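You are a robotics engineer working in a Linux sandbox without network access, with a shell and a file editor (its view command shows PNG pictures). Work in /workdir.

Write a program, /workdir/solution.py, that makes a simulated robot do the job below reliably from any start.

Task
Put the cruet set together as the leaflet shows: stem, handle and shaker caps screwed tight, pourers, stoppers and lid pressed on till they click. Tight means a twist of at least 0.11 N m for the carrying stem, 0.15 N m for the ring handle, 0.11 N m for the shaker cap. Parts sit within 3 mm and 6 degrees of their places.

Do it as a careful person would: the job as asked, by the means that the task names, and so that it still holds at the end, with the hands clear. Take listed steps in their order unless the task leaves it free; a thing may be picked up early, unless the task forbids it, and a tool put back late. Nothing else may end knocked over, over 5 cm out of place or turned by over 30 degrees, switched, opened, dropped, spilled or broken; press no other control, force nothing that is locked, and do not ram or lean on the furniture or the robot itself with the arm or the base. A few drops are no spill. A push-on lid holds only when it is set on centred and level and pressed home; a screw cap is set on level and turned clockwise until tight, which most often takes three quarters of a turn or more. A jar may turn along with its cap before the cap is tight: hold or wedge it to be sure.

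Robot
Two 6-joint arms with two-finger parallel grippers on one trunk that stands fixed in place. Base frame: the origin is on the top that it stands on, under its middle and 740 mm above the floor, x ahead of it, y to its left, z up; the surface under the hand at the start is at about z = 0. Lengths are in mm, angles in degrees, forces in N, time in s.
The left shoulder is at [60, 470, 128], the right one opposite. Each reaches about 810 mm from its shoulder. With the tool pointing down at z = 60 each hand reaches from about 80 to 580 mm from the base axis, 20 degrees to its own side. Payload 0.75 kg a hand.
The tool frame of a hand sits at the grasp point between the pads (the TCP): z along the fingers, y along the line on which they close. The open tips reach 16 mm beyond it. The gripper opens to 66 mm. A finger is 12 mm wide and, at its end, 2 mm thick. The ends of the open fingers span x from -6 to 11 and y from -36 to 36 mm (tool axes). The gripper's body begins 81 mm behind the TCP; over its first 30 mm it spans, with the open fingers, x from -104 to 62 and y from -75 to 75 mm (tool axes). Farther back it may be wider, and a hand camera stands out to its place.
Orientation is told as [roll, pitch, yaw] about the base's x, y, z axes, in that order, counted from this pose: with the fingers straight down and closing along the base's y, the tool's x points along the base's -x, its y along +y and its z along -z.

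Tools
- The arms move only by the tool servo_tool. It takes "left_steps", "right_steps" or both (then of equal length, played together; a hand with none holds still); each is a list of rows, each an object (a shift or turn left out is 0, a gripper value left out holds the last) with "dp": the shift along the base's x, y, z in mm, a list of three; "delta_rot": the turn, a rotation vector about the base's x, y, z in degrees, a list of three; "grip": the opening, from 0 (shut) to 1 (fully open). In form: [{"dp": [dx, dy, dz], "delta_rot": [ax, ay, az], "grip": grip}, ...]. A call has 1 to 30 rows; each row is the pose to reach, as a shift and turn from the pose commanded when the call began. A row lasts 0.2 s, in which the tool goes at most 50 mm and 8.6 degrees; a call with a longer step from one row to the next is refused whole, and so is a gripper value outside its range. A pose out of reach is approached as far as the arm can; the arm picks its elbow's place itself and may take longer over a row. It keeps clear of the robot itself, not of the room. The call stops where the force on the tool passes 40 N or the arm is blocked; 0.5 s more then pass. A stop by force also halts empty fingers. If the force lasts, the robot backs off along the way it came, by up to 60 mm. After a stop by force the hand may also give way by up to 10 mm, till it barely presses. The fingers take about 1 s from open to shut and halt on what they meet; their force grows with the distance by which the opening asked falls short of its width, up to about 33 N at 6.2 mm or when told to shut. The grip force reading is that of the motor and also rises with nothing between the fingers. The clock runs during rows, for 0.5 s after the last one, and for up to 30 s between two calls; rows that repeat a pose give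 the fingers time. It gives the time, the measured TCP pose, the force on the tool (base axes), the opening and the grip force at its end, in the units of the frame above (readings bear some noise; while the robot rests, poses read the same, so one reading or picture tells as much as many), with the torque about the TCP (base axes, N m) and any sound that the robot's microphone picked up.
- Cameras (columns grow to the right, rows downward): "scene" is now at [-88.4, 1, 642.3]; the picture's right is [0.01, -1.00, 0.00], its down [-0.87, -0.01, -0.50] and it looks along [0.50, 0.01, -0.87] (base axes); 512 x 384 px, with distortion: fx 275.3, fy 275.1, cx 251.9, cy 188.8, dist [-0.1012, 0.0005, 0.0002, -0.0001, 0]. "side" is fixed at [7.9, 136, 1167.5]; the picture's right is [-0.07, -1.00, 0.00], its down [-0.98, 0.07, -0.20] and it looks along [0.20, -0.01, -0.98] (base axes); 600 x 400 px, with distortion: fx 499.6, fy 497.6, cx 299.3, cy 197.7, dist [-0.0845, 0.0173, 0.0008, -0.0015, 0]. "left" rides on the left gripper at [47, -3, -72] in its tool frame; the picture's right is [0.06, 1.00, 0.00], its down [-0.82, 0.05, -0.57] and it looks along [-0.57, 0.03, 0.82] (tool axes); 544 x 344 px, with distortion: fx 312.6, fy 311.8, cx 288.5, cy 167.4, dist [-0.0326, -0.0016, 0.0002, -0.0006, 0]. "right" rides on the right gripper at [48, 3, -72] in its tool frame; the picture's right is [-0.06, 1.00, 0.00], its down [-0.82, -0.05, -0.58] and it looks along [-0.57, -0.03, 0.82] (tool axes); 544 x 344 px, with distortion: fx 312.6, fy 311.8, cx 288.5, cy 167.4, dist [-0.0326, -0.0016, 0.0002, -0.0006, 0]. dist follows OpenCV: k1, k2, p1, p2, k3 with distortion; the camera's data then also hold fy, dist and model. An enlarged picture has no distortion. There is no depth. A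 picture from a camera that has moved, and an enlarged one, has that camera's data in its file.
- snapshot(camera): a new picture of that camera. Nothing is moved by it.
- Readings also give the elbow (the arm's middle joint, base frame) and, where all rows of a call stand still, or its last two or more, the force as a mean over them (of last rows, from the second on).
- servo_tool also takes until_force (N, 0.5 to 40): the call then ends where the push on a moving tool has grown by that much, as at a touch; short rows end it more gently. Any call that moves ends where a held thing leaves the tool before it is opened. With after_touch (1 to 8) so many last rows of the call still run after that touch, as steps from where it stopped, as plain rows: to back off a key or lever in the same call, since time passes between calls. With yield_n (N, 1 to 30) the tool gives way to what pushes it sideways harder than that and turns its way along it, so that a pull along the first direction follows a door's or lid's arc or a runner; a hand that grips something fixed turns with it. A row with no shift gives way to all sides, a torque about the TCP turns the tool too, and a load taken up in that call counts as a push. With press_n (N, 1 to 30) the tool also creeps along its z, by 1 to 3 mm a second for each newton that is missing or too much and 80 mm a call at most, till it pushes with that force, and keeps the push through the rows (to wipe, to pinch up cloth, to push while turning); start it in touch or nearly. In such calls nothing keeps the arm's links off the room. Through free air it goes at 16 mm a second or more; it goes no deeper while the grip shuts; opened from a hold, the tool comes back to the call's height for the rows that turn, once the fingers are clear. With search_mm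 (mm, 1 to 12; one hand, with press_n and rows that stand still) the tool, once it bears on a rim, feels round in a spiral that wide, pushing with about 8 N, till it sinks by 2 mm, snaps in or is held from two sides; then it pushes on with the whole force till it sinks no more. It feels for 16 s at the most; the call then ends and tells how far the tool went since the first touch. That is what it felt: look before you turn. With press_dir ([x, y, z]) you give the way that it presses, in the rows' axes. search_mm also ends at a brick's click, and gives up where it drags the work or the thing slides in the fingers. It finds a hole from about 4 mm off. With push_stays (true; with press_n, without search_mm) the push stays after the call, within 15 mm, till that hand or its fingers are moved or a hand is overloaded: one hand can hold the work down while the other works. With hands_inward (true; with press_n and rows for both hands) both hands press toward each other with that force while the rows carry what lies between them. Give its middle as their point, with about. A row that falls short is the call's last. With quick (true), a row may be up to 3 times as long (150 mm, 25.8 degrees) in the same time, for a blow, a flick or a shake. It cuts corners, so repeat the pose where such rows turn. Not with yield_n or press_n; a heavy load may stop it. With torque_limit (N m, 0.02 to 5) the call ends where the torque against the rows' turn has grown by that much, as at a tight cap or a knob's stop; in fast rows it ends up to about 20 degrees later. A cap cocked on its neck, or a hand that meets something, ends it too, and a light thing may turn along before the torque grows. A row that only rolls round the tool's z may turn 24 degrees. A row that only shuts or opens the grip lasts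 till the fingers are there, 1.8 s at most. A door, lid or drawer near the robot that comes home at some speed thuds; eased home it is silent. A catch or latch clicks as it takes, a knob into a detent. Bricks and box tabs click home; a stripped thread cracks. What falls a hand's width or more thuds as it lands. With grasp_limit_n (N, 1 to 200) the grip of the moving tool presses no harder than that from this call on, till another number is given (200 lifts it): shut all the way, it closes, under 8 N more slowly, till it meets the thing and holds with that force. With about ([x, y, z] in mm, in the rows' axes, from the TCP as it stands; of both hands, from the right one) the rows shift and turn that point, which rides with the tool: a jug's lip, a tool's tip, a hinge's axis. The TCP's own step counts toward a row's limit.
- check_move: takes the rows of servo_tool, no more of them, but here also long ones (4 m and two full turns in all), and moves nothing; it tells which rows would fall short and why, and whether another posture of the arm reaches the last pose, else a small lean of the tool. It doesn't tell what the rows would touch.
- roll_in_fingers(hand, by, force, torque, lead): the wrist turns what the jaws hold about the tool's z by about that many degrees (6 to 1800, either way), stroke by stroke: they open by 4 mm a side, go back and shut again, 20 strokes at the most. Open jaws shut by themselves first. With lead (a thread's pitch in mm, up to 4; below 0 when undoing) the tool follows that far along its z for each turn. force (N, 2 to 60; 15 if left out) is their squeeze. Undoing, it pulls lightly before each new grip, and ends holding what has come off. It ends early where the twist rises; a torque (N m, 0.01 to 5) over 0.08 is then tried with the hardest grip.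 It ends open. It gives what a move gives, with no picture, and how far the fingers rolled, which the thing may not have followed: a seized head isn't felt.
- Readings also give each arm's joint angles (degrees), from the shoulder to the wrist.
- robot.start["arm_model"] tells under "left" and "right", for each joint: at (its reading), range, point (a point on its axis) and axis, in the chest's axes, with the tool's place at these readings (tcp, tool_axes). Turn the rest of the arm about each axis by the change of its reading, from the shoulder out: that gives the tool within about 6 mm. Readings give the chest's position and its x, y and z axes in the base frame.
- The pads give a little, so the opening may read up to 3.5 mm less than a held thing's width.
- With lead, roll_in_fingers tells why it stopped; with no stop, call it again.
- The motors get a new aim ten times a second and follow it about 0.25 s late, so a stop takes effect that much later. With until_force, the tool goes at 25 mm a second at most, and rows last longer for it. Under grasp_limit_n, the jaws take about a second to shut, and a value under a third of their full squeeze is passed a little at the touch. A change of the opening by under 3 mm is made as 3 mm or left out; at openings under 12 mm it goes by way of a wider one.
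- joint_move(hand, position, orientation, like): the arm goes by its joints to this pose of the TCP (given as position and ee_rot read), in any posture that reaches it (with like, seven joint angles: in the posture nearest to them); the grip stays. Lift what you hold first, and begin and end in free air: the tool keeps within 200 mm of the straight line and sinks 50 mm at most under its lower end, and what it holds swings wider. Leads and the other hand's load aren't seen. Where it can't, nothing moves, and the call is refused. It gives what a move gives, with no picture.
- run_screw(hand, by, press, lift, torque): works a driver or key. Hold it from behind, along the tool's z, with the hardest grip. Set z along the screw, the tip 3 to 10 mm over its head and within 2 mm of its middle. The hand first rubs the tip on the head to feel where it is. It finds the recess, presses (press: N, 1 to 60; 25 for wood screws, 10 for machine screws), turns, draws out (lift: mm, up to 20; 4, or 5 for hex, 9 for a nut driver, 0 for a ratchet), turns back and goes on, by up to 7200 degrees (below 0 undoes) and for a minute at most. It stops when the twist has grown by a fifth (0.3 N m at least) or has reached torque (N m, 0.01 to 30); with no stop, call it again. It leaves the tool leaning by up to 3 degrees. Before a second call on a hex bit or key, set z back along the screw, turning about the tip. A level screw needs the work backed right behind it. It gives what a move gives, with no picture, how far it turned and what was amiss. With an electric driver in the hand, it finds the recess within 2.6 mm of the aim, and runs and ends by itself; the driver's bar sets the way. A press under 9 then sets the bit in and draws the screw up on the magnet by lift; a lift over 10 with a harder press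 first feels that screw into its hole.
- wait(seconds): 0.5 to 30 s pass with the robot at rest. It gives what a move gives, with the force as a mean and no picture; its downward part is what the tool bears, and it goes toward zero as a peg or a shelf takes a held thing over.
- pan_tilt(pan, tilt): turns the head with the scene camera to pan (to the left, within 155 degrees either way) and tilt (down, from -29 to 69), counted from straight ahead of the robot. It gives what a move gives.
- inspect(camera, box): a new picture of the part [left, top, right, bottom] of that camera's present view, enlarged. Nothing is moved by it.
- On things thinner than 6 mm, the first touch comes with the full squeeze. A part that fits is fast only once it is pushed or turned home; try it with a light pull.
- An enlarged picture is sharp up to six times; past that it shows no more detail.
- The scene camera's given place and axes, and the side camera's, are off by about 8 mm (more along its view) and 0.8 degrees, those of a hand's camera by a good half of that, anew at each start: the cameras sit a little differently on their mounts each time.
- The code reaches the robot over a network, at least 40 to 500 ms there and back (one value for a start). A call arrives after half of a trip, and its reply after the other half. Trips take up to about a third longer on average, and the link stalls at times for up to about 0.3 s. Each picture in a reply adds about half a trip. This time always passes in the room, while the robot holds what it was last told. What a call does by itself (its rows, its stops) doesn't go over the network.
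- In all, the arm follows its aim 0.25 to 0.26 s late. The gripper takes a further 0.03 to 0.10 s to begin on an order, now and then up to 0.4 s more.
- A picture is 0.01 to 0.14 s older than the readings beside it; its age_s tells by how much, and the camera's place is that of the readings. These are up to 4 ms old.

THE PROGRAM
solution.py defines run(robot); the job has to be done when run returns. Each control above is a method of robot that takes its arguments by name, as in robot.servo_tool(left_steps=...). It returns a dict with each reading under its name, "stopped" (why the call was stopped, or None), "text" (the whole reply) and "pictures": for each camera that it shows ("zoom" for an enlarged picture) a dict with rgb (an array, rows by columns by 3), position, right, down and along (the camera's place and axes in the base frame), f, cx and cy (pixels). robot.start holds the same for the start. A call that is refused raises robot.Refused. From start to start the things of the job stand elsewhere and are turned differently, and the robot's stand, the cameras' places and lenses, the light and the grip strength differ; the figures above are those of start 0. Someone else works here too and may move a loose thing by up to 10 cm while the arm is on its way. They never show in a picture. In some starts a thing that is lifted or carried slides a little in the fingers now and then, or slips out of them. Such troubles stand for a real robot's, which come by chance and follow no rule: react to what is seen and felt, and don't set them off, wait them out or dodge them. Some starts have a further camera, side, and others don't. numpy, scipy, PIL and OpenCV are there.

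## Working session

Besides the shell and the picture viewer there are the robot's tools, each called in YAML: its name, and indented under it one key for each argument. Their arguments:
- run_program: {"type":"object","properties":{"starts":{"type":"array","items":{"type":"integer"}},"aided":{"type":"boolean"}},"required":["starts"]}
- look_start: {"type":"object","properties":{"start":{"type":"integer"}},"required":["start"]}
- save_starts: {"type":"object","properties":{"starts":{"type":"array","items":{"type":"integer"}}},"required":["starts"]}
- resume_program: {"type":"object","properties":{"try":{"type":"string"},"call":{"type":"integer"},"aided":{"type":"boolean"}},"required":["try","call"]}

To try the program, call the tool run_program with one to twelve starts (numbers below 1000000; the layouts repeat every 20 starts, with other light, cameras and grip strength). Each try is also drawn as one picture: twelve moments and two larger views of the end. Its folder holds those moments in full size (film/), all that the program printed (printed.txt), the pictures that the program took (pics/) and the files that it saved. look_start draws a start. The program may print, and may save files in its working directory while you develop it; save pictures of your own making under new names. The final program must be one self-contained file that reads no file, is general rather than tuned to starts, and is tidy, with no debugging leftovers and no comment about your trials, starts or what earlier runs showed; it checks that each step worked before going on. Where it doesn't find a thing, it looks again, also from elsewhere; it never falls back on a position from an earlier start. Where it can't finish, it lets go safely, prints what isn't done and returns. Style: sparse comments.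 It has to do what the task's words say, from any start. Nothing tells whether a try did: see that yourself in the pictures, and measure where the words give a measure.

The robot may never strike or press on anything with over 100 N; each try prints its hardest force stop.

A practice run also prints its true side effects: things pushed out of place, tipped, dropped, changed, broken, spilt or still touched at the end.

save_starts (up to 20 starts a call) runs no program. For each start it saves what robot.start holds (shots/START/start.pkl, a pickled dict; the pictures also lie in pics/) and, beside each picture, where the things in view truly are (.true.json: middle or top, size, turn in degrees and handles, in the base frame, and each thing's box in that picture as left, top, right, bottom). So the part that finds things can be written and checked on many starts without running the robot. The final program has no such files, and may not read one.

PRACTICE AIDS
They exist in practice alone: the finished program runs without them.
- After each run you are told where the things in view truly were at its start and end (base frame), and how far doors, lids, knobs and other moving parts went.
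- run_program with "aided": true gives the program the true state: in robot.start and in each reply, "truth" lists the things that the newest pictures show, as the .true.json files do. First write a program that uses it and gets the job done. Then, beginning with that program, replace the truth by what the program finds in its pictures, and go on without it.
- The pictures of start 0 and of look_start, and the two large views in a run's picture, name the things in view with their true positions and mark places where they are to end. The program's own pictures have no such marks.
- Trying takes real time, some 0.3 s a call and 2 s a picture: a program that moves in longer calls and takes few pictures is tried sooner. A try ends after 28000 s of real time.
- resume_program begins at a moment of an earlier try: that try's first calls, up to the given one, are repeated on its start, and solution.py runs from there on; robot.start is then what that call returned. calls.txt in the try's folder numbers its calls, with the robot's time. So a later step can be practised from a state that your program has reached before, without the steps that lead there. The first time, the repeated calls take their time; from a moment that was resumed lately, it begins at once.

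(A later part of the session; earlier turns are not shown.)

```bash
cd /workdir && cat src/see.py src/plan.py
```

```text
# ---------------------------------------------------------------- finding things

GONE, SEEN, SURE = 0.2, 0.36, 0.62  # shares of a thing's outline that are found
TINTS = {  # hue and its tolerance, range of saturation, range of brightness; the most telling first
    'green': (102, 32, (0.42, 2), (0.1, 2)), 'red': (0, 17, (0.42, 2), (0.12, 2)),
    'blue': (222, 35, (0.13, 2), (0.1, 2)), 'black': (0, 360, (-1, 2), (-1, 0.4)),
    'wood': (33, 13, (0.33, 2), (0.15, 2)), 'steel': (0, 360, (-1, 0.3), (0.2, 0.88)),
    'grey': (0, 360, (-1, 0.2), (0.25, 0.8)), 'white': (0, 360, (-1, 0.17), (0.62, 9)),
    'pale': (0, 360, (-1, 0.3), (0.2, 9))}


def panorama(robot):
    """The work space as one picture, pieced together from enlargements of the head camera's view."""
    lens = robot.start['pictures']['scene']
    size = np.array(lens['rgb'].shape[1::-1])
    tiles = []
    for left, top in itertools.product((0.07, 0.333, 0.596), (0.17, 0.45)):
        box = np.r_[left, top, left + 1 / 3, top + 1 / 3] * np.r_[size, size]
        tiles.append(robot.inspect(camera='scene', box=[int(b) for b in box])['pictures']['zoom'])
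    return stitch(tiles)


def stitch(tiles, f=800.0):
    size = np.array(tiles[0]['rgb'].shape[1::-1])
    corners = np.array([(c - [t['cx'], t['cy']]) * f / t['f'] for t in tiles for c in (0 * size, size)])
    centre, whole = -corners.min(0), tuple(np.ptp(corners, axis=0).astype(int))
    ramps = [np.minimum(np.arange(n), np.arange(n)[::-1]).astype(np.float32) for n in size[::-1]]
    weight = np.minimum.outer(*ramps)[..., None] ** 2
    total = 0
    for t in tiles:
        k = f / t['f']
        M = np.column_stack([k * np.eye(2), centre - 0.5 - k * (np.array([t['cx'], t['cy']]) - 0.5)])
        total = total + cv2.warpAffine(np.dstack([t['rgb'] * weight, weight]), M, whole)
    rgb = (total[..., :3] / np.maximum(total[..., 3:], 1e-3)).astype(np.uint8)
    view = View({'rgb': rgb, 'f': f, 'cx': centre[0], 'cy': centre[1]}, camera_frame(tiles[0]))
    view.covered = cv2.dilate((total[..., 3] < 1).astype(np.uint8), np.ones((5, 5), np.uint8))
    return view


def stances(kind, toppled=False, askew=False):
    """The ways a thing may rest, as frames whose middle is over the origin; askew, it leans on an edge."""
    out = [standing([0, 0, 0], yaw) for yaw in np.arange(0, kind.period or 1, np.clip(500 / kind.radius, 8, 20))]
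    for tilt in [96 if kind is RING else 90] * toppled + ([61, 127] if kind in POURERS else [18]) * askew:
        c, s = np.cos(np.radians(tilt)), np.sin(np.radians(tilt))
        rest = max(r * s + (kind.height / 2 - z) * c for r, *ends in kind.bulk for z in ends)
        for yaw in np.arange(0, 360, np.clip(1000 / kind.height, 8, 20) / s):
            R = turn(yaw * Z) @ turn(tilt * Y) @ turn(90 * Z)
            out.append(frame((6.5 if tilt == 96 else rest) * Z - R[:, 2] * kind.height / 2, R))
    return out + [frame(kind.height * Z, DOWN)] * (toppled and kind in (CAP, LID))


def rested(kind, T):
    """A fitted pose without the tilt and roll that only stand for its errors."""
    if abs(T[2, 2]) > 0.97:
        R = turn(bearing(T[:, 0]) * Z) @ turn(90 * stance(T) * X)
        return frame(apply(T, kind.grip_height * Z) - kind.grip_height * R[:, 2], R)
    level = unit(np.cross(Z, T[:3, 2]))
    return frame(T[:3, 3], np.column_stack([level, np.cross(T[:3, 2], level), T[:3, 2]]))


def screens(thing, T, things):
    """The shapes that may hide parts of a thing at a pose."""
    return [(t.kind.shapes, t.pose) for t in things if t is not thing and t.kind is not TRAY
            and np.linalg.norm(t.middle[:2] - T[:2, 3]) < 110 + thing.kind.radius + 20 * (t.kind is BLOCK)]


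def best_fit(view, kind, guesses, screen, search):
    """The best fit from several guesses, each a pose with its prior; a poor one is tried again from all around."""
    tries = [(refine([view], kind.shapes, T, prior, screen, search), T, prior) for T, prior in guesses]
    if len(tries) > 1: log('   options', [(round(o[0].share, 2), round(bearing(o[1][:, 2])) if abs(o[1][2, 2]) < .9 else round(o[1][2, 2])) for o in sorted(tries, key=lambda o: -o[0].share)[:6]])  # dev
    fit, T, prior = max(tries, key=lambda t: t[0].share)
    around = np.r_[[0 * Z], view.camera[:3, :3].T, -view.camera[:3, :3].T]
    for k, step in enumerate((2.5, 2, 4, 1.5)):
        starts = [shifted(fit.pose if k else T, step * d) for d in around if fit.share < SURE]
        fit = best_of(fit, *(refine([view], kind.shapes, T, prior, screen, 1.0, U) for U in starts))
    return refine([view], kind.shapes, T, prior, screen, start=fit.pose)


def ground(spots, things):
    """The height of the level under each spot."""
    z = np.zeros(len(spots))
    for t in things:
        if t.kind in (TRAY, BLOCK):
            half, level = (TRAY_HALF, TRAY_FLOOR) if t.kind is TRAY else (BLOCK_HALF, BLOCK_TOP)
            z[np.all(np.abs((spots[:, :2] - t.pose[:2, 3]) @ t.pose[:2, :2]) < half, axis=1)] = level
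    return z


class Finder:
    """Searches a view for things by their colours and outlines, among the things known so far."""

    def __init__(self, view):
        self.view, self.known = view, []
        self.tensors, self.masks = {}, {}
        self.open = 1 - view.covered.astype(np.float32)
        pixels = view.smooth[::4, ::4][view.covered[::4, ::4] == 0]
        order = np.argsort(pixels.sum(1))
        white = pixels[order[int(0.9 * len(order)):int(0.97 * len(order))]].mean(0)
        self.hsv = cv2.cvtColor(view.smooth / np.maximum(white, 0.8 * white.max()), cv2.COLOR_RGB2HSV)

    def accept(self, thing):
        """Takes a thing as known, so that its colour and its edges are not claimed again."""
        self.known.append(thing)
        view, kind = self.view, thing.kind
        width = view.f / np.linalg.norm(thing.middle - view.camera[:3, 3])
        for uv in view.edges(kind.shapes, thing.pose, spacing=2)[1]:
            cv2.circle(self.open, uv.astype(int).tolist(), int(3 * width + 0.5), 0, -1)
        for r, low, high in kind.bulk if kind not in (BLOCK, TRAY, RING) else ():
            uv = view.project(apply(thing.pose, np.r_[circle(r, low, 3)[0], circle(r, high, 3)[0]]))
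            cv2.fillConvexPoly(self.open, cv2.convexHull(np.clip(uv, -9000, 9000).astype(np.int32)), 0)

    def mask(self, tint):
        if tint not in self.masks:
            hue, tolerance, *ranges = TINTS[tint]
            inside = [(tolerance - np.abs(wrap(self.hsv[..., 0] - hue))) / 10]
            for k, (low, high) in enumerate(ranges, 1):
                inside += [(self.hsv[..., k] - low) / 0.1, (high - self.hsv[..., k]) / 0.1]
            self.masks[tint] = np.clip(np.min(inside, axis=0) + 0.5, 0, 1).astype(np.float32)
        return self.masks[tint]

    def tensor(self, blur):
        """How strongly each pixel lies on an edge, by direction."""
        blur = 1.5 ** round(np.log(max(blur, 1.0)) / np.log(1.5))
        if blur not in self.tensors:
            smooth = cv2.GaussianBlur(self.view.smooth, (0, 0), 0.5 * blur)
            gx, gy = (cv2.Sobel(smooth, cv2.CV_32F, *d) / 8 * blur ** 0.5 for d in ((1, 0), (0, 1)))
            tensor = np.dstack([(gx * gx).sum(2), 2 * (gx * gy).sum(2), (gy * gy).sum(2)])
            tensor = cv2.GaussianBlur(tensor * (self.view.covered == 0)[..., None], (0, 0), 0.7 * blur)
            self.tensors[blur] = tensor / (tensor[..., :1] + tensor[..., 2:] + 14)
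        return self.tensors[blur] * self.open[..., None]

    def spots(self, thing, low, high, step):
        """The places between two corners where a thing could rest."""
        spots = np.stack(np.meshgrid(*(np.arange(a, b, step) for a, b in zip(low, high))), -1).reshape(-1, 2)
        spots = np.column_stack([spots, ground(spots, self.known)])
        room = Room(FIXTURES + [p for t in self.known if t.kind is not CUP for p in t.prisms()[2 * (t.kind is TRAY):]
                                if t.kind is not BLOCK])
        gaps = np.concatenate([room.gaps(part) for part in np.array_split(spots, 1 + len(spots) // 2000)])
        keep = gaps > min(0.6 * thing.kind.radius, 9)
        for spot in thing.not_at:
            keep &= np.linalg.norm(spots[:, :2] - spot[:2], axis=1) > 15
        if thing.kind in (BLOCK, TRAY) or thing.tint == 'wood':
            keep &= spots[:, 2] < (1 if thing.kind in (BLOCK, TRAY) else BLOCK_TOP)
        return spots[keep]

    def candidates(self, thing, poses, low, high):
        """The poses, best first, at which a thing's outline and colour roughly suit the picture."""
        view, kind = self.view, thing.kind
        step = float(np.clip(kind.radius / 12, 2.5, 9))
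        distance = np.linalg.norm(np.r_[(low + high) / 2, 0] - view.camera[:3, 3])
        size = step * view.f / distance
        tensor, mask = self.tensor(0.5 * size), self.mask(thing.tint) * self.open
        spots = self.spots(thing, low, high, step)
        uv = view.project(spots + apply(poses[0], kind.core)[:, 2].mean() * Z).astype(int)
        spots, uv = spots[view.clear(uv)], uv[view.clear(uv)]
        spots = spots[cv2.blur(mask, (int(20 * size),) * 2)[uv[:, 1], uv[:, 0]] > 0.04]
        cells = np.floor((spots[:, :2] - low) / (0.2 * distance + 6 * step)) @ [1, 1000]
        found = []
        for cell, T in itertools.product(np.unique(cells), poses):
            places = spots[cells == cell]
            colour = view.sample(view.project(places[:, None] + apply(T, kind.core)), mask).mean(1)
            places, colour = places[colour > 0.3], colour[colour > 0.3]
            P = []
            if len(places):
                P, _, normal = view.edges(kind.shapes, shifted(T, places[np.argmax(colour)]), spacing=1.5 * size)
            if len(P) < 8:
                continue
            every = len(P) // 60 + 1
            P, (nx, ny) = P[::every], normal[::every].T
            t = view.sample(view.project(places[:, None] + apply(T, P)), tensor)
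            across = np.maximum((t * np.column_stack([nx * nx, nx * ny, ny * ny])).sum(2), 0)
            score = (across ** 2 / (t[..., 0] + t[..., 2] + 1e-3)).mean(1) + 0.3 * colour
            for _ in range(2):
                k = np.argmax(score)
                found.append((score[k], shifted(T, places[k])))
                score = np.where(np.linalg.norm(places - places[k], axis=1) < 3 * step, -1, score)
        return [T for score, T in sorted(found, key=lambda f: -f[0]) if score > 0]

    def judge(self, thing, T, search=0.0, among=None):
        """Fits a thing from a rough pose; the fit's share then counts the colour too."""
        view, kind, others = self.view, thing.kind, screens(thing, T, among or self.known)
        fallen = T[2, 2] < 0.97 and kind not in TIPPY
        if kind in (BLOCK, TRAY):
            prior = belief(12, [1, 1, 8])
            for _ in range(2):
                T = view.on_table(refine([view], kind.shapes, T, prior, others, 14).pose)
        else:
            leeway = 4 if fallen else 1
            prior = belief([4, 4, leeway], [0.4 * leeway, 0.4 * leeway, 8], pivot=T[:3, 2] * kind.height / 2)
        fit = refine([view], kind.shapes, T, prior, others, search)
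        core = apply(fit.pose, kind.core)
        uv = view.project(core)
        seen = view.clear(uv)
        for shapes, U in others:
            seen &= ~hidden(shapes, apply(inv(U), core), apply(inv(U), view.camera[:3, 3]), 0)
        colour = (view.sample(uv, self.mask(thing.tint)) * seen).sum() / max(seen.sum(), 0.5 * len(seen))
        uv = view.edges(kind.shapes, fit.pose, others)[1]
        unclaimed = view.sample(uv, self.open).mean() if len(uv) else 0.0
        likely = 1.0 if not fallen else 0.8 if thing.held_before else 0.6
        fit.share *= min(1.0, colour + 0.35) * min(1.0, unclaimed + 0.35) * likely
        return fit

    def locate(self, thing, poses, low, high, tries=8):
        """The best fit of a thing between two corners."""
        best, tried = Fit(None, 0.0, 0), []
        for T in self.candidates(thing, poses, np.array(low), np.array(high)):
            if len(tried) < tries and not any(np.abs(pose_gap(T, U) / [8, 8, 8, 25, 25, 25]).max() < 1 for U in tried):
                tried.append(T)
                best = best_of(best, self.judge(thing, T))
        return best


# ---------------------------------------------------------------- planning

class Room:
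    """What stands in the way, as upright prisms."""

    def __init__(self, prisms):
        self.prisms = np.array(prisms, float).reshape(-1, 7)

    def gaps(self, points):
        """How far each point is from the nearest prism, up to 30."""
        p = self.prisms
        if len(points):
            low, high = points.min(0), points.max(0)
            reach = np.hypot(p[:, 3], p[:, 4]) + p[:, 5] + 30
            aside = np.abs(p[:, :2] - np.clip(p[:, :2], low[:2], high[:2])).max(1)
            p = p[(p[:, 6] > low[2] - 30) & (aside < reach)]
        c, s = np.cos(np.radians(p[:, 2])), np.sin(np.radians(p[:, 2]))
        dx, dy = points[:, :1] - p[:, 0], points[:, 1:2] - p[:, 1]
        u, v = np.abs(dx * c + dy * s) - p[:, 3], np.abs(dy * c - dx * s) - p[:, 4]
        flat = np.sqrt(np.maximum(u, 0) ** 2 + np.maximum(v, 0) ** 2) + np.minimum(np.maximum(u, v), 0) - p[:, 5]
        up = points[:, 2:] - p[:, 6]
        apart = np.sqrt(np.maximum(flat, 0) ** 2 + np.maximum(up, 0) ** 2) + np.minimum(np.maximum(flat, up), 0)
        return apart.min(1, initial=30.0)

    def clearance(self, points):
        return float(self.gaps(points).min())


def body_clearance(room, hand, T):
    """Clearance of the gripper's body, the wrist and the forearm."""
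    elbow, wrist, _ = links(hand, ik(hand, T))
    forearm = wrist + np.outer(np.linspace(0, 0.7, 6), elbow - wrist)
    return min(room.clearance(apply(T, HOUSING)), room.clearance(padded(forearm - 25 * Z, 30)))


def route(room, arm, goal):
    """A free path of joint angles from where the arm stands to a tool frame; open vessels are kept upright."""
    hand, start, parts = arm.hand, arm.pose, arm.outer_points

    def clearance(T):
        return min(room.clearance(apply(T, parts)), body_clearance(room, hand, T))

    def tilt(T):
        return angle((T @ arm.in_hand)[:3, 2], Z) if arm.load and arm.load.kind in VESSELS else 0

    ends, most_tilt = [(T[:3, 3], clearance(T) - 2) for T in (start, goal)], max(45, tilt(start) + 5, tilt(goal) + 5)

    def free(a, b, margin):
        if min(outreach(q) for q in np.linspace(a, b, 7)[1:]) < min(90, outreach(first), outreach(last)) - 5:
            return False
        for T in between(hand, a, b, 15.0, 7.0)[::-1]:
            need = min(margin, *(c + 0.2 * np.linalg.norm(T[:3, 3] - p) for p, c in ends))
            if tilt(T) > most_tilt or clearance(T) < need:
                return False
        return True

    first, last = ik(hand, start), ik(hand, goal)
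    for top in (None, *(max(start[2, 3], goal[2, 3]) + rise for rise in (0, 35, 70, 110))):
        vias = [] if top is None else [shifted(T, (top - T[2, 3]) * Z) for T in (start, goal)]
        path = [first, *(np.clip(ik(hand, T), *JOINT_RANGE) for T in vias), last]
        if all(free(a, b, 22.0) for a, b in zip(path, path[1:])):
            return path
    path = explore(first, last, lambda a, b: free(a, b, 20.0)) or explore(first, last, lambda a, b: free(a, b, 12.0))
    if not path:
        raise Setback(f'the {hand} arm finds no free way')
    return path


def explore(first, last, free, tries=700):
    """Grows random trees of postures from both ends till they meet; returns the shortened path, if any."""
    chance, weight = np.random.default_rng(), np.array([3, 3, 2, 1, 1, 0.7])
    low = np.maximum(np.minimum(first, last) - [25, 40, 10, 35, 25, 35], JOINT_RANGE[0])
    high = np.minimum(np.maximum(first, last) + [25, 10, 50, 35, 25, 35], JOINT_RANGE[1])
    trees = [[[first]], [[last]]]

    def grow(tree, q):
        branch = min(tree, key=lambda b: np.linalg.norm((b[-1] - q) * weight))
        for step in np.linspace(branch[-1], q, 2 + int(np.linalg.norm((branch[-1] - q) * weight) / 25))[1:]:
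            if not free(branch[-1], step):
                return branch, False
            branch = branch + [step]
            tree.append(branch)
        return branch, True

    for k in range(tries):
        one, _ = grow(trees[k % 2], chance.uniform(low, high))
        other, met = grow(trees[1 - k % 2], one[-1])
        if met:
            rest, path = (other + one[::-1]) if k % 2 else (one + other[::-1]), [first]
            while len(rest) > 1:
                rest = rest[next((i for i in range(len(rest) - 1, 1, -1) if free(rest[0], rest[i])), 1):]
                path.append(rest[0])
            return path
    return None


PAD, NAIL = np.array([1.5, 0.0, TIP - 4]), np.array([3.5, 0.0, TIP])
PLAY = 4.5


def grasp(kind, spin, lean, roll=0):
    """The tool in a thing's own frame, with the pads at its grip."""
    R = turn(spin * Z) @ turn(lean * Y) @ turn(roll * Z) @ DOWN
    return frame(pinch(kind, R.T)[0] * Z - R @ PAD, R)


def grip_leans(kind, start, goal):
    """The leans and rolls of the tool, each after its cost, in which a thing may go from one pose to another.

    A lean below zero brings the camera low, where it sees the seat badly.
    """
    best = {(0, 0): [(0, 0)], (1, 0): [(0, 68), (10, -58)], (1, 1): [(0, 90), (0, -90)], (2, 1): [(0, 135), (0, -135)]}
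    out = [(cost + (more / (12 if -40 < lean + more < 0 else 15)) ** 2, lean + more, 0)
           for cost, lean in best.get((stance(start), stance(goal)), ()) for more in range(-35, 45, 5)]
    out = [option for option in out if fits_in_hand(kind, option[1])]
    return sorted(out + [(3, 90, 90), (3, -90, 90)] * (stance(start) == stance(goal) == 1 and kind.height < 45))


def grip_spins(kind, pose):
    """The ways round its own axis that a thing can be gripped, each with its cost.

    On a round thing that lies, the jaws may bank to keep clear of a neighbour.
    """
    if stance(pose) != 1:
        return [(spin, 0.0) for spin in range(0, 360, kind.period or 15)]
    level = bearing(pose[:3, :3].T @ np.cross(Z, pose[:3, 2]))
    return [(level + side + bank, (bank / 12) ** 2) for side in (-90, 90)
            for bank in ((0,) if kind.period else (0, -9, 9, -17, 17, -25, 25))]


def seating(in_hand, goal, like, step=1):
    """The tool frame near the given one that brings a held thing to a goal, turned by a multiple of step."""
    spin = bearing((inv(goal) @ like @ in_hand)[:, 0])
    return goal @ standing([0, 0, 0], step * round(spin / step)) @ inv(in_hand)


def way_out(kind, pose, T):
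    """The shift that takes open fingers clear of a thing: upward, or backward if the tool lies low."""
    way = unit(Z - T[:3, 1] * T[2, 1]) if T[2, 2] < -0.7 else -T[:3, 2]
    return way * (((apply(pose, kind.points) - apply(T, PAD)) @ way).max() + 20)


def awkwardness(room, hand, T, opening, *shifts):
    """The cost of working at a tool frame and of reaching it by the given shifts."""
    cost = 0.7 * strain(hand, T) + 0.5 * max(strain(hand, shifted(T, d)) for d in shifts)
    body = body_clearance(room, hand, T) if cost < 60 else 0
    if body < 5:
        return np.inf
    fingers = room.clearance(apply(T, finger_points(opening)))
    return cost + (max(0, 7 - fingers) / 2) ** 2 + 3 * max(0, 2 - fingers) ** 2 + (max(0, 22 - body) / 5) ** 2


def lookout(room, arm, target, roll, lean, distance):
    """A tool frame, near the one asked for, from which the hand's camera sees a target; else None."""
    ahead, options = bearing(target - shoulder(arm.hand)), []
    for other, extra in itertools.product(range(-40, 50, 5), (0, 40, 80)):
        T = frame_of([0, 0, 0, ahead + roll, 0, other])
        T = shifted(T, target - apply(T, arm.mount[:3, 3] + (distance + extra) * unit([-0.36, 0, 0.93])))
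        cost = strain(arm.hand, T) + ((other - lean) / 12) ** 2 + extra / 30
        if (cost < 40 and T[2, 3] > 130 and body_clearance(room, arm.hand, T) > 29
                and room.clearance(apply(T, finger_points(66)) - 25 * Z) > 29):
            options.append((cost, T))
    return cheapest(options)[1] if options else None


def doubt(view, thing, point, others):
    """By how many mm a fit to a view leaves the place of a point on a thing uncertain."""
    P, _, normal = view.edges(thing.kind.shapes, thing.pose, others)
    if len(P) < 20:
        return 9.0
    J = (pixel_rates(view, thing.pose @ frame(point), P - point) * normal[..., None]).sum(1)
    information = belief([6, 6, 2], [0.6, 0.6, 8]) + J.T @ J * min(0.2, 12 / len(P))
    return float(np.sqrt(np.trace(np.linalg.inv(information)[:2, :2])))


def vantage(room, arm, seat, hover, things):
    """The given tool frame, or one beside it from which a seat is seen better past the held part."""
    base, options = seat.base, []
    others = screens(base, base.pose, [t for t in things if t is not arm.load])
    for shift in [0 * Z] + [turn(a * Z) @ [d, 0, 8] for d in (20, 40, 60) for a in range(0, 360, 45)]:
        T = shifted(hover, shift)
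        gap = min(min(room.clearance(apply(U, arm.outer_points)), body_clearance(room, arm.hand, U))
                  for U in (T, shifted(hover, shift / 3), shifted(hover, shift / 1.5)))
        if gap > 10 or not options:
            view = arm.view_from(T, arm.robot.start['pictures'][arm.hand])
            error = doubt(view, base, seat.place[:3, 3], others + [(arm.load.kind.shapes, T @ arm.in_hand)])
            detour = (np.linalg.norm(shift) / 110) ** 2 + 0.3 * shift.any()
            options.append((error ** 2 + detour + strain(arm.hand, T) / 12, T))
    log('   vantage', (cheapest(options)[1] - hover)[:3, 3])
    return cheapest(options)[1]


def cheapest(options):
    return min(options, key=lambda option: option[0])


def fits_in_hand(kind, lean):
    """Whether a thing gripped at this lean stays clear of the gripper's body."""
    points = apply(inv(grasp(kind, 0, lean)), kind.points)
    return not any(np.all((points > np.array(low) - 6) & (points < np.array(high) + 6), axis=1).any()
                   for low, high in HOUSINGS)
```

```bash
cd /workdir && cat src/arm.py src/model.py
```

```text
# ---------------------------------------------------------------- cameras and arms

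class Setback(Exception):
    """A step did not work out and has to be begun again."""


def enlarge(robot, name, camera, points):
    """A picture of the part of a camera's view that holds the given points."""
    lens = robot.start['pictures'][name]
    size = np.array(lens['rgb'].shape[1::-1], float)
    c = apply(inv(camera), points)
    xy = np.clip(c[:, :2] / np.maximum(c[:, 2:], 10), -1.1, 1.1)
    uv = xy * (1 + lens['dist'][0] * (xy ** 2).sum(1, keepdims=True)) * lens['f'] + [lens['cx'], lens['cy']]
    low, high = np.clip(uv.min(0), 0, size), np.clip(uv.max(0), 0, size)
    half = size / 2 * np.clip(max((high - low) / size), 0.35, 1)
    centre = np.clip((low + high) / 2, half, size - half)
    box = np.clip(np.round(np.r_[centre - half, centre + half]), 0, np.r_[size, size])
    return robot.inspect(camera=name, box=[int(b) for b in box])['pictures']['zoom']


def padded(points, margin):
    return np.concatenate([points + s * margin * axis for s in (-1, 1) for axis in (X, Y)])


def between(hand, a, b, stride, swing):
    """Tool frames along the line from one set of joint angles (left out) to another, in steps no longer than given."""
    rough = [fk(hand, q) for q in np.linspace(a, b, 6)]
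    gaps = np.array([pose_gap(T, U) for T, U in zip(rough, rough[1:])]).reshape(-1, 2, 3)
    n = int(5 * (np.linalg.norm(gaps, axis=2) / [stride, swing]).max()) + 1
    return [fk(hand, q) for q in np.linspace(a, b, n + 1)[1:]]


class Arm:
    """One arm. Its poses are true ones: the readings, corrected by the calibrated joint offsets.

    The joints sag under the arm's weight and lag in friction, and the commanded pose, aim, allows for both:
    drive tells from -1 to 1 which way each joint is being moved, and trim is the sag learnt on the spot.
    """

    GIVE = np.array([0.3, 0.18, 0.18, 0.5, 0.5, 0.5])  # degrees for each N m

    def __init__(self, robot, hand):
        self.robot, self.hand = robot, hand
        self.offsets, self.drive, self.trim = np.zeros((3, 6))
        self.load = self.in_hand = None
        self.heard = set()
        self.note({**robot.start, 'text': ''})
        self.aim, self.adrift = self.aim_for(self.pose), True
        self.nominal = self.mount = inv(self.read) @ camera_frame(robot.start['pictures'][hand])

    def note(self, reply):
        self.reply, self.read = reply, read_pose(reply, self.hand)
        self.width, self.joints = reply[self.hand + '_width'], ik(self.hand, self.read)
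        self.heard.update(sound for sound in ('snap', 'click', 'crack') if sound in reply['text'])
        if self.load:
            self.load.pose = self.pose @ self.in_hand

    @property
    def pose(self):
        return fk(self.hand, ik(self.hand, self.read) + self.offsets)

    def aim_for(self, T, force=0.0):
        """The next command on a path: it brings the tool to a frame, where it bears down with a force."""
        q, reach = ik(self.hand, T), np.linalg.norm(span(self.hand, T)[:2])
        levers = np.array([(fk(self.hand, q + 0.01 * e) - fk(self.hand, q))[2, 3] for e in np.eye(6)]) if force else 0
        q = q - self.offsets - self.GIVE * force * levers / np.radians(0.01) / 1000
        self.drive, self.joints = np.clip(self.drive + (q - self.joints) / 0.04, -1, 1), q
        sag, lag = [0, 0.0023 * reach, 0.57, 0, 0, 0], [0.23, 0.0012 * reach, 0.35, 0.11, 0.06, 0.25]
        return fk(self.hand, q - self.trim - sag + self.drive * lag)

    def anchor(self):
        """Sets the command anew in free air, since a stop leaves it unknown."""
        if self.adrift:
            aim = self.aim_for(self.pose)
            rot = Rotation.from_matrix(aim[:3, :3] @ DOWN).as_euler('xyz', degrees=True)
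            try:
                self.note(self.robot.joint_move(hand=self.hand, position=aim[:3, 3].tolist(), orientation=rot.tolist(),
                                                like=list(self.reply[self.hand + '_joint angles'])))
                self.aim, self.adrift = aim, False
            except self.robot.Refused:
                pass

    def send(self, rows, **options):
        self.note(self.robot.servo_tool(**{self.hand + '_steps': rows}, **options))
        short = 'out of reach' in self.reply['text']
        if self.reply['stopped'] or short:
            self.aim, self.adrift = self.read, True
        if self.load and self.width < self.load.kind.width - 7:
            lost, self.load = self.load, None
            lost.pose = None
            raise Setback(f'the {lost.name} has slipped out of the fingers')
        if short:
            raise Setback(f'the {self.hand} arm has fallen short')
        return self.reply['stopped']

    def command(self, aims, **options):
        """Runs through commanded frames; tells why it stopped early, if it did."""
        path = [self.aim]
        for T in aims:
            last, gap = path[-1], pose_gap(T, path[-1])
            n = int(max(np.linalg.norm(gap[:3]) / 45, np.linalg.norm(gap[3:]) / 8.2)) + 1
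            path += [step_pose(last, gap * k / n) for k in range(1, n + 1)]
        for part in np.array_split(path[1:], 1 + (len(path) - 2) // 30):
            gaps = [pose_gap(T, self.aim).tolist() for T in part]
            self.aim = part[-1]
            if self.send([{'dp': g[:3], 'delta_rot': g[3:]} for g in gaps], **options):
                return self.reply['stopped']
        return None

    def play(self, poses, **options):
        return self.command([self.aim_for(T) for T in poses], **options)

    def follow(self, postures):
        """Moves through free air along a path of joint angles, starting and ending gently."""
        path, self.trim = [fk(self.hand, postures[0])], np.zeros(6)
        path += [T for a, b in zip(postures, postures[1:]) for T in between(self.hand, a, b, 38.0, 7.5)]
        first, last = (step_pose(T, pose_gap(U, T) / 2) for T, U in (path[:2], path[-2:]))
        if self.play([first, *path[1:-1], last, path[-1], path[-1]]):
            raise Setback(f'the {self.hand} arm was stopped on its way')

    def glide(self, a, b, stride=4.0):
        """Moves straight from one tool frame to a nearby one."""
        gap = pose_gap(b, a)
        n = int(max(np.linalg.norm(gap[:3]) / stride, np.linalg.norm(gap[3:]) / 6)) + 1
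        if self.play([step_pose(a, gap * min(k, n) / n) for k in range(1, n + 2)]):
            raise Setback(f'the {self.hand} hand was stopped')

    def settle(self, T, point, gaps=(), way=Z, within=0.7):
        """Brings a point of the tool to where it lies at T, by way of halts at gaps before it; returns the miss."""
        here = self.pose
        for k, gap in enumerate((*gaps, 0, 0, 0, 0)):
            goal = shifted(T, gap * way)
            self.glide(here, goal, stride=4 + gap / 4 + np.linalg.norm((goal - here)[:3, 3]) / 8)
            here, miss = goal, apply(self.pose, point) - apply(goal, point)
            log('   settle', k, gap, miss)
            near = np.linalg.norm(miss * [1, 1, 0.5]) < within * (1 + 0.25 * (k - len(gaps)))
            if not gap and (near or (k and miss @ way > 4)):
                break
            error = wrap(ik(self.hand, self.pose) - ik(self.hand, goal))
            self.trim = np.clip(self.trim + (0.5 if k else 0.85) * error, -1.2, 1.2)
        return miss

    @property
    def twist(self):
        """The torque against a clockwise turn, with the wrist's own friction in it."""
        return -self.read[:3, 2] @ self.reply[self.hand + '_torque']

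    def open_to(self, width):
        if abs(width - self.width) > 2:
            self.send([{'grip': float(np.clip(width / 66.0, 0, 1))}], grasp_limit_n=200)

    def shut(self):
        self.send([{'grip': 0.0}] * 3, grasp_limit_n=200)

    def view_from(self, tool, picture, masked=True):
        """The view that a picture gives with the tool at a frame, but for what the fingers cover."""
        view, pts = View(picture, tool @ self.mount), finger_points(self.width, (TIP, -10, -50))
        for finger in (pts[pts[:, 1] >= 0], pts[pts[:, 1] <= 0]) if masked else ():
            uv = np.clip(view.project(apply(tool, finger)), -9000, 9000)
            cv2.fillConvexPoly(view.covered, cv2.convexHull(uv.astype(np.int32)), 1)
        view.covered = cv2.dilate(view.covered, np.ones((2 * int(view.f / 150) + 1,) * 2, np.uint8))
        return view

    def view(self, points, masked=True):
        picture = enlarge(self.robot, self.hand, self.pose @ self.mount, points)
        self.read = camera_frame(picture) @ inv(self.nominal)
        return self.view_from(self.pose, picture, masked)

    @property
    def outer_points(self):
        """Points on the fingers and on what they hold, in the tool's frame."""
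        fingers = finger_points(self.width)
        return np.r_[fingers, apply(self.in_hand, self.load.kind.points)] if self.load else fingers

    def find_mount(self):
        """Finds where the camera really sits from the fingers in its picture."""
        for width in (40, 30, 52):
            self.open_to(width)
            tool = self.pose
            view = self.view(apply(tool, padded(finger_points(self.width, (TIP, -15)), 6)), masked=False)
            view.camera = self.nominal
            starts = [frame(d * self.nominal[:3, 2]) for d in range(-24, 25, 4)]
            fit = best_of(*(refine([view], [Fingers(self.width)], np.eye(4), belief(8, 0.5), search=14, start=T)
                            for T in starts))
            if fit.share > 0.8:
                self.mount = inv(fit.pose) @ self.nominal
                return
        raise Setback(f'the {self.hand} camera does not show its fingers')


# ---------------------------------------------------------------- the things

BLOCK_TOP, POCKET_FLOOR, TRAY_FLOOR, TRAY_RIM = 35.0, 13.0, 4.0, 17.0
BLOCK_HALF, TRAY_HALF = np.array([105.0, 75.0]), np.array([135.0, 105.0])
SEATS = {'oil cruet': (-63.0, 36.0), 'vinegar cruet': (63.0, 36.0), 'stem': (0.0, 36.0),
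         'salt shaker': (-66.0, -33.0), 'pepper shaker': (66.0, -33.0), 'pot': (0.0, -33.0)}
POCKETS = [lambda step: circle(28.3, BLOCK_TOP, step, SEATS['oil cruet']),
           lambda step: circle(25.3, BLOCK_TOP, step, SEATS['vinegar cruet']),
           lambda step: circle(16.7, BLOCK_TOP, step, SEATS['pot']),
           lambda step: rectangle(17.8, 17.8, BLOCK_TOP, step, SEATS['salt shaker']),
           lambda step: rectangle(17.8, 17.8, BLOCK_TOP, step, SEATS['pepper shaker'])]


class Kind:
    """A kind of thing, standing on its own origin.

    bulk: sections as (radius, bottom, top); hold: height and width of the grip;
    period: after how many degrees it looks the same again, 0 if it is round;
    core: points inside the part that has its colour, by default inside the widest section.
    """

    def __init__(self, shapes, bulk, hold=(0, 0), period=0, core=None):
        self.shapes, self.bulk, self.period = shapes, bulk, period
        self.grip_height, self.width = hold
        self.height, self.radius = bulk[-1][2], max(b[0] for b in bulk)
        corner = 1.35 if period == 90 else 1.0
        self.points = np.concatenate([circle(r * corner, z, 8.0)[0] for r, low, high in bulk
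                                      for z in np.linspace(low, high, 2 + int((high - low) / 20))])
        self.core = filling(*max(bulk)) if core is None else core


def box_points(low, high, step):
    axes = [np.linspace(a, b, 2 + int((b - a) / step)) for a, b in zip(low, high)]
    pts = np.array(list(itertools.product(*axes)))
    return pts[np.any((pts == low) | (pts == high), axis=1)]


def filling(r, low, high):
    return np.concatenate([circle(0.8 * r, z, r)[0] for z in np.linspace(low + 2, high - 2, 4)])


def sheet(half_x, half_y, z):
    return np.array([(x * half_x, y * half_y, z) for x in np.linspace(-1, 1, 7) for y in np.linspace(-1, 1, 5)])


def bottle(r, shoulder_z, neck, neck_z, bore, height, label, grip):
    rise = neck_z - shoulder_z
    curve = [(r + (neck - r) * k, shoulder_z + rise * t, 0)
             for t, k in ((0, 0), (0.24, 0.05), (0.55, 0.55), (0.77, 0.88), (1, 1))]
    shape = Lathe([(r - 1.5, 0, 0), (r, 1.5, 0), *curve, (neck, height - 1, 0), (neck - 1, height, 1)],
                  rings=[(bore, height), *((r + 0.1, z) for z in label)])
    bulk = [(r + 0.3, 0, shoulder_z + 10), (0.72 * r, shoulder_z + 10, neck_z - 8), (neck + 0.3, neck_z - 8, height)]
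    return Kind([shape], bulk, hold=(grip, 2 * r))


def pourer(cork, spout):
    shape = Lathe([(cork - 1.1, 0, 0), (cork, 1.1, 0), (cork, 12.1, 0), (13.45, 12.1, 1), (13.45, 22.9, 0),
                   (13.2, 23.1, 1), (spout, 23.1, 0), (spout, 36.3, 1), (spout - 1, 37.3, 1)])
    return Kind([shape], [(cork, 0, 12.1), (13.4, 12.1, 23.1), (spout, 23.1, 37.3)], hold=(18, 26.8))


def stopper(bore):
    return Kind([Lathe([(8, 0, 1), (8, 18.3, 0), (6, 21.6, 1)], rings=[(bore, 0)])], [(8, 0, 21.6)], hold=(12, 16))


OIL = bottle(27.45, 59.3, 12.4, 92.4, 9.05, 105, (44, 59.3), 42)
VINEGAR = bottle(24.45, 49.2, 10.9, 79.5, 7.6, 92, (31, 47.1), 38)
POURERS = OIL_POURER, VINEGAR_POURER = pourer(8.1, 4.0), pourer(6.6, 3.25)
STOPPERS = OIL_STOPPER, VINEGAR_STOPPER = stopper(4.4), stopper(3.7)
SHAKER = Kind([Slab(16.9, 16.9, 2, 0, 50), Lathe([(12.1, 50, 1), (12.1, 60, 0), (11, 62, 1)], rings=[(8.85, 62)])],
              [(17, 0, 50), (12.2, 50, 62)], hold=(43, 33.8), period=90)
POT = Kind([Lathe([(16, 0, 0), (16, 70, 1)], rings=[(12.8, 70)])], [(16.2, 0, 70)], hold=(57, 32))
STEM = Kind([Lathe([(11, 0, 0), (11, 14, 0), (8, 18.5, 0), (8, 119.5, 0), (7.4, 120.1, 1), (2.9, 120.1, 0),
                    (2.9, 129.4, 0), (2.3, 130, 1)])], [(11, 0, 16), (8, 16, 130)], hold=(52, 16),
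            core=filling(6, 0, 120))
CAP = Kind([Lathe([(15, 0, 0), (15, 12, 0), (13, 14.6, 1)])], [(15.1, 0, 14.6)], hold=(8.5, 30))
LID = Kind([Lathe([(12.5, 0, 0), (12.5, 8, 0), (17, 8, 1), (17, 17.3, 0), (16.5, 18.5, 0), (15.3, 19, 0)])],
           [(12.5, 0, 8), (17, 8, 19)], hold=(14, 34))
RING = Kind([Lathe([(9, 0, 0), (9, 13, 0), (5, 15, 0), (5, 17, 0)]), Hoop(19, 3.5, 37)],
            [(9, 0, 14), (23, 14, 60)], hold=(8.5, 18), period=180,
            core=circle(19, 0, 8)[0][:, [0, 2, 1]] + 37 * Z)
HOOP = Kind(RING.shapes, RING.bulk, hold=(37, 45), period=180)
CUP = Kind([Lathe([(10.3, 0, 0), (10.3, 13, 1)], rings=[(6.8, 13)])], [(10.3, 0, 13)])
BLOCK = Kind([Slab(*BLOCK_HALF, 8, 0, BLOCK_TOP, POCKETS),
              Lathe([(2.9, BLOCK_TOP, 0), (2.9, 46, 1)], at=SEATS['stem'])],
             [(105, 0, BLOCK_TOP)], period=360, core=sheet(97, 67, BLOCK_TOP))
TRAY = Kind([Slab(*TRAY_HALF, 12, TRAY_RIM - 1, TRAY_RIM)], [(135, 0, TRAY_RIM)], period=180, core=sheet(122, 92, 10))
PEGS = [(0, 0, 0), *itertools.product((-90, 90), (-61, 61), (0,))]
VESSELS, TIPPY = (OIL, VINEGAR, SHAKER, POT), (*POURERS, *STOPPERS)
BLOCK.points = box_points([*-BLOCK_HALF, 0], [*BLOCK_HALF, BLOCK_TOP], 40)
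FIXTURES = [(0, 0, 0, 0, 0, 58, 30), (-20, 0, 0, 20, 0, 32, 700),
            *((*shoulder(hand)[:2], 0, 0, 0, r, top) for hand in SIDE for r, top in ((115, 25), (98, 190)))]


def pinch(kind, in_hand):
    """Height and width of the grip on a thing that lies so in the hand: across it, or from end to end."""
    return (kind.height / 2, kind.height) if abs(in_hand[1, 2]) > 0.7 else (kind.grip_height, kind.width)


class Thing:
    """A thing on the table. Once it sits on a base, place is its pose in the base's frame."""

    def __init__(self, name, kind, tint):
        self.name, self.kind, self.tint = name, kind, tint
        self.pose = self.base = self.place = self.seat = None
        self.turned, self.snapped, self.held_before, self.done = 0.0, False, False, False
        self.not_at, self.idle, self.twists = [], [], []

    @property
    def middle(self):
        return apply(self.pose, self.kind.height / 2 * Z)

    def prisms(self):
        """Its bulk as upright prisms: middle x, y, heading, half length, half width, rounding, top."""
        T = self.pose
        if self.kind is BLOCK:
            stud = apply(T, [*SEATS['stem'], 46])
            return [(*T[:2, 3], bearing(T[:, 0]), 97, 67, 8, T[2, 3] + BLOCK_TOP), (*stud[:2], 0, 0, 0, 3, stud[2])]
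        if self.kind is TRAY:
            out = [(*T[:2, 3], bearing(T[:, 0]), *TRAY_HALF, 0, TRAY_FLOOR - 3),
                   (*T[:2, 3], 0, 0, 0, 1, TRAY_FLOOR + 5)]
            for s, across in itertools.product((-1, 1), np.eye(2)):
                edge = apply(T, np.r_[s * (TRAY_HALF - 2) * across, 0])
                out.append((*edge[:2], bearing(T[:, 0]), *TRAY_HALF * (1 - across), 2, TRAY_RIM))
            return out
        out = []
        for i, (r, low, high) in enumerate(self.kind.bulk):
            c = apply(T, (low + high) / 2 * Z)
            if stance(T) == 1:
                out.append((*c[:2], bearing(T[:, 2]), (high - low) / 2, r, 0, c[2] + r))
            else:
                half = r - 2 if self.kind.period == 90 and i == 0 else 0
                out.append((*c[:2], bearing(T[:, 0]), half, half, r - half, c[2] + (high - low) / 2))
        return out


# ---------------------------------------------------------------- the hand

TIP = 16.4
FINGER = np.array([(TIP, -1.5, 8.5, 1.7), (-10, -11, 13.5, 14), (-50, -26, 24, 30), (-81, -30, 30, 30)])
HOUSINGS = [((-32, -75, -115), (32, 75, -80)), ((35, -14, -95), (62, 14, -58)),
            ((-104, -45, -150), (-30, 45, -81)), ((-35, -35, -235), (35, 35, -115))]


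def finger_points(width, levels=(TIP, 13, 9, 4, -2, -9, -17, -26, -36, -47, -58, -70)):
    out = []
    for z in levels:
        back, front, thick = (np.interp(-z, -FINGER[:, 0], FINGER[:, k]) for k in (1, 2, 3))
        out += [(x, s * (width / 2 + y), z) for s in (-1, 1) for y in (0, thick)
                for x in np.linspace(back, front, 3 if z > -20 else 5)]
    return np.array(out)


HOUSING = np.concatenate([box_points(low, high, step) for (low, high), step in zip(HOUSINGS, (13, 11, 15, 24))])


class Fingers:
    """The edges of the fingertips that a hand's camera sees, in the tool's frame."""

    def __init__(self, width):
        self.half = width / 2 - 0.12

    def inside(self, p, margin):
        return np.zeros(p.shape[:-1], bool)

    def contour(self, eye, step):
        path = np.array([(-14.4, 3.6, -19.6), (-1.5, 0, TIP), (8.5, 0, TIP), (8.5, 1.7, TIP), (13.4, 13.8, -9.6)])
        path = path + self.half * Y
        return join([line(a * (1, s, 1), b * (1, s, 1), step) for s in (-1, 1) for a, b in zip(path, path[1:])])
```

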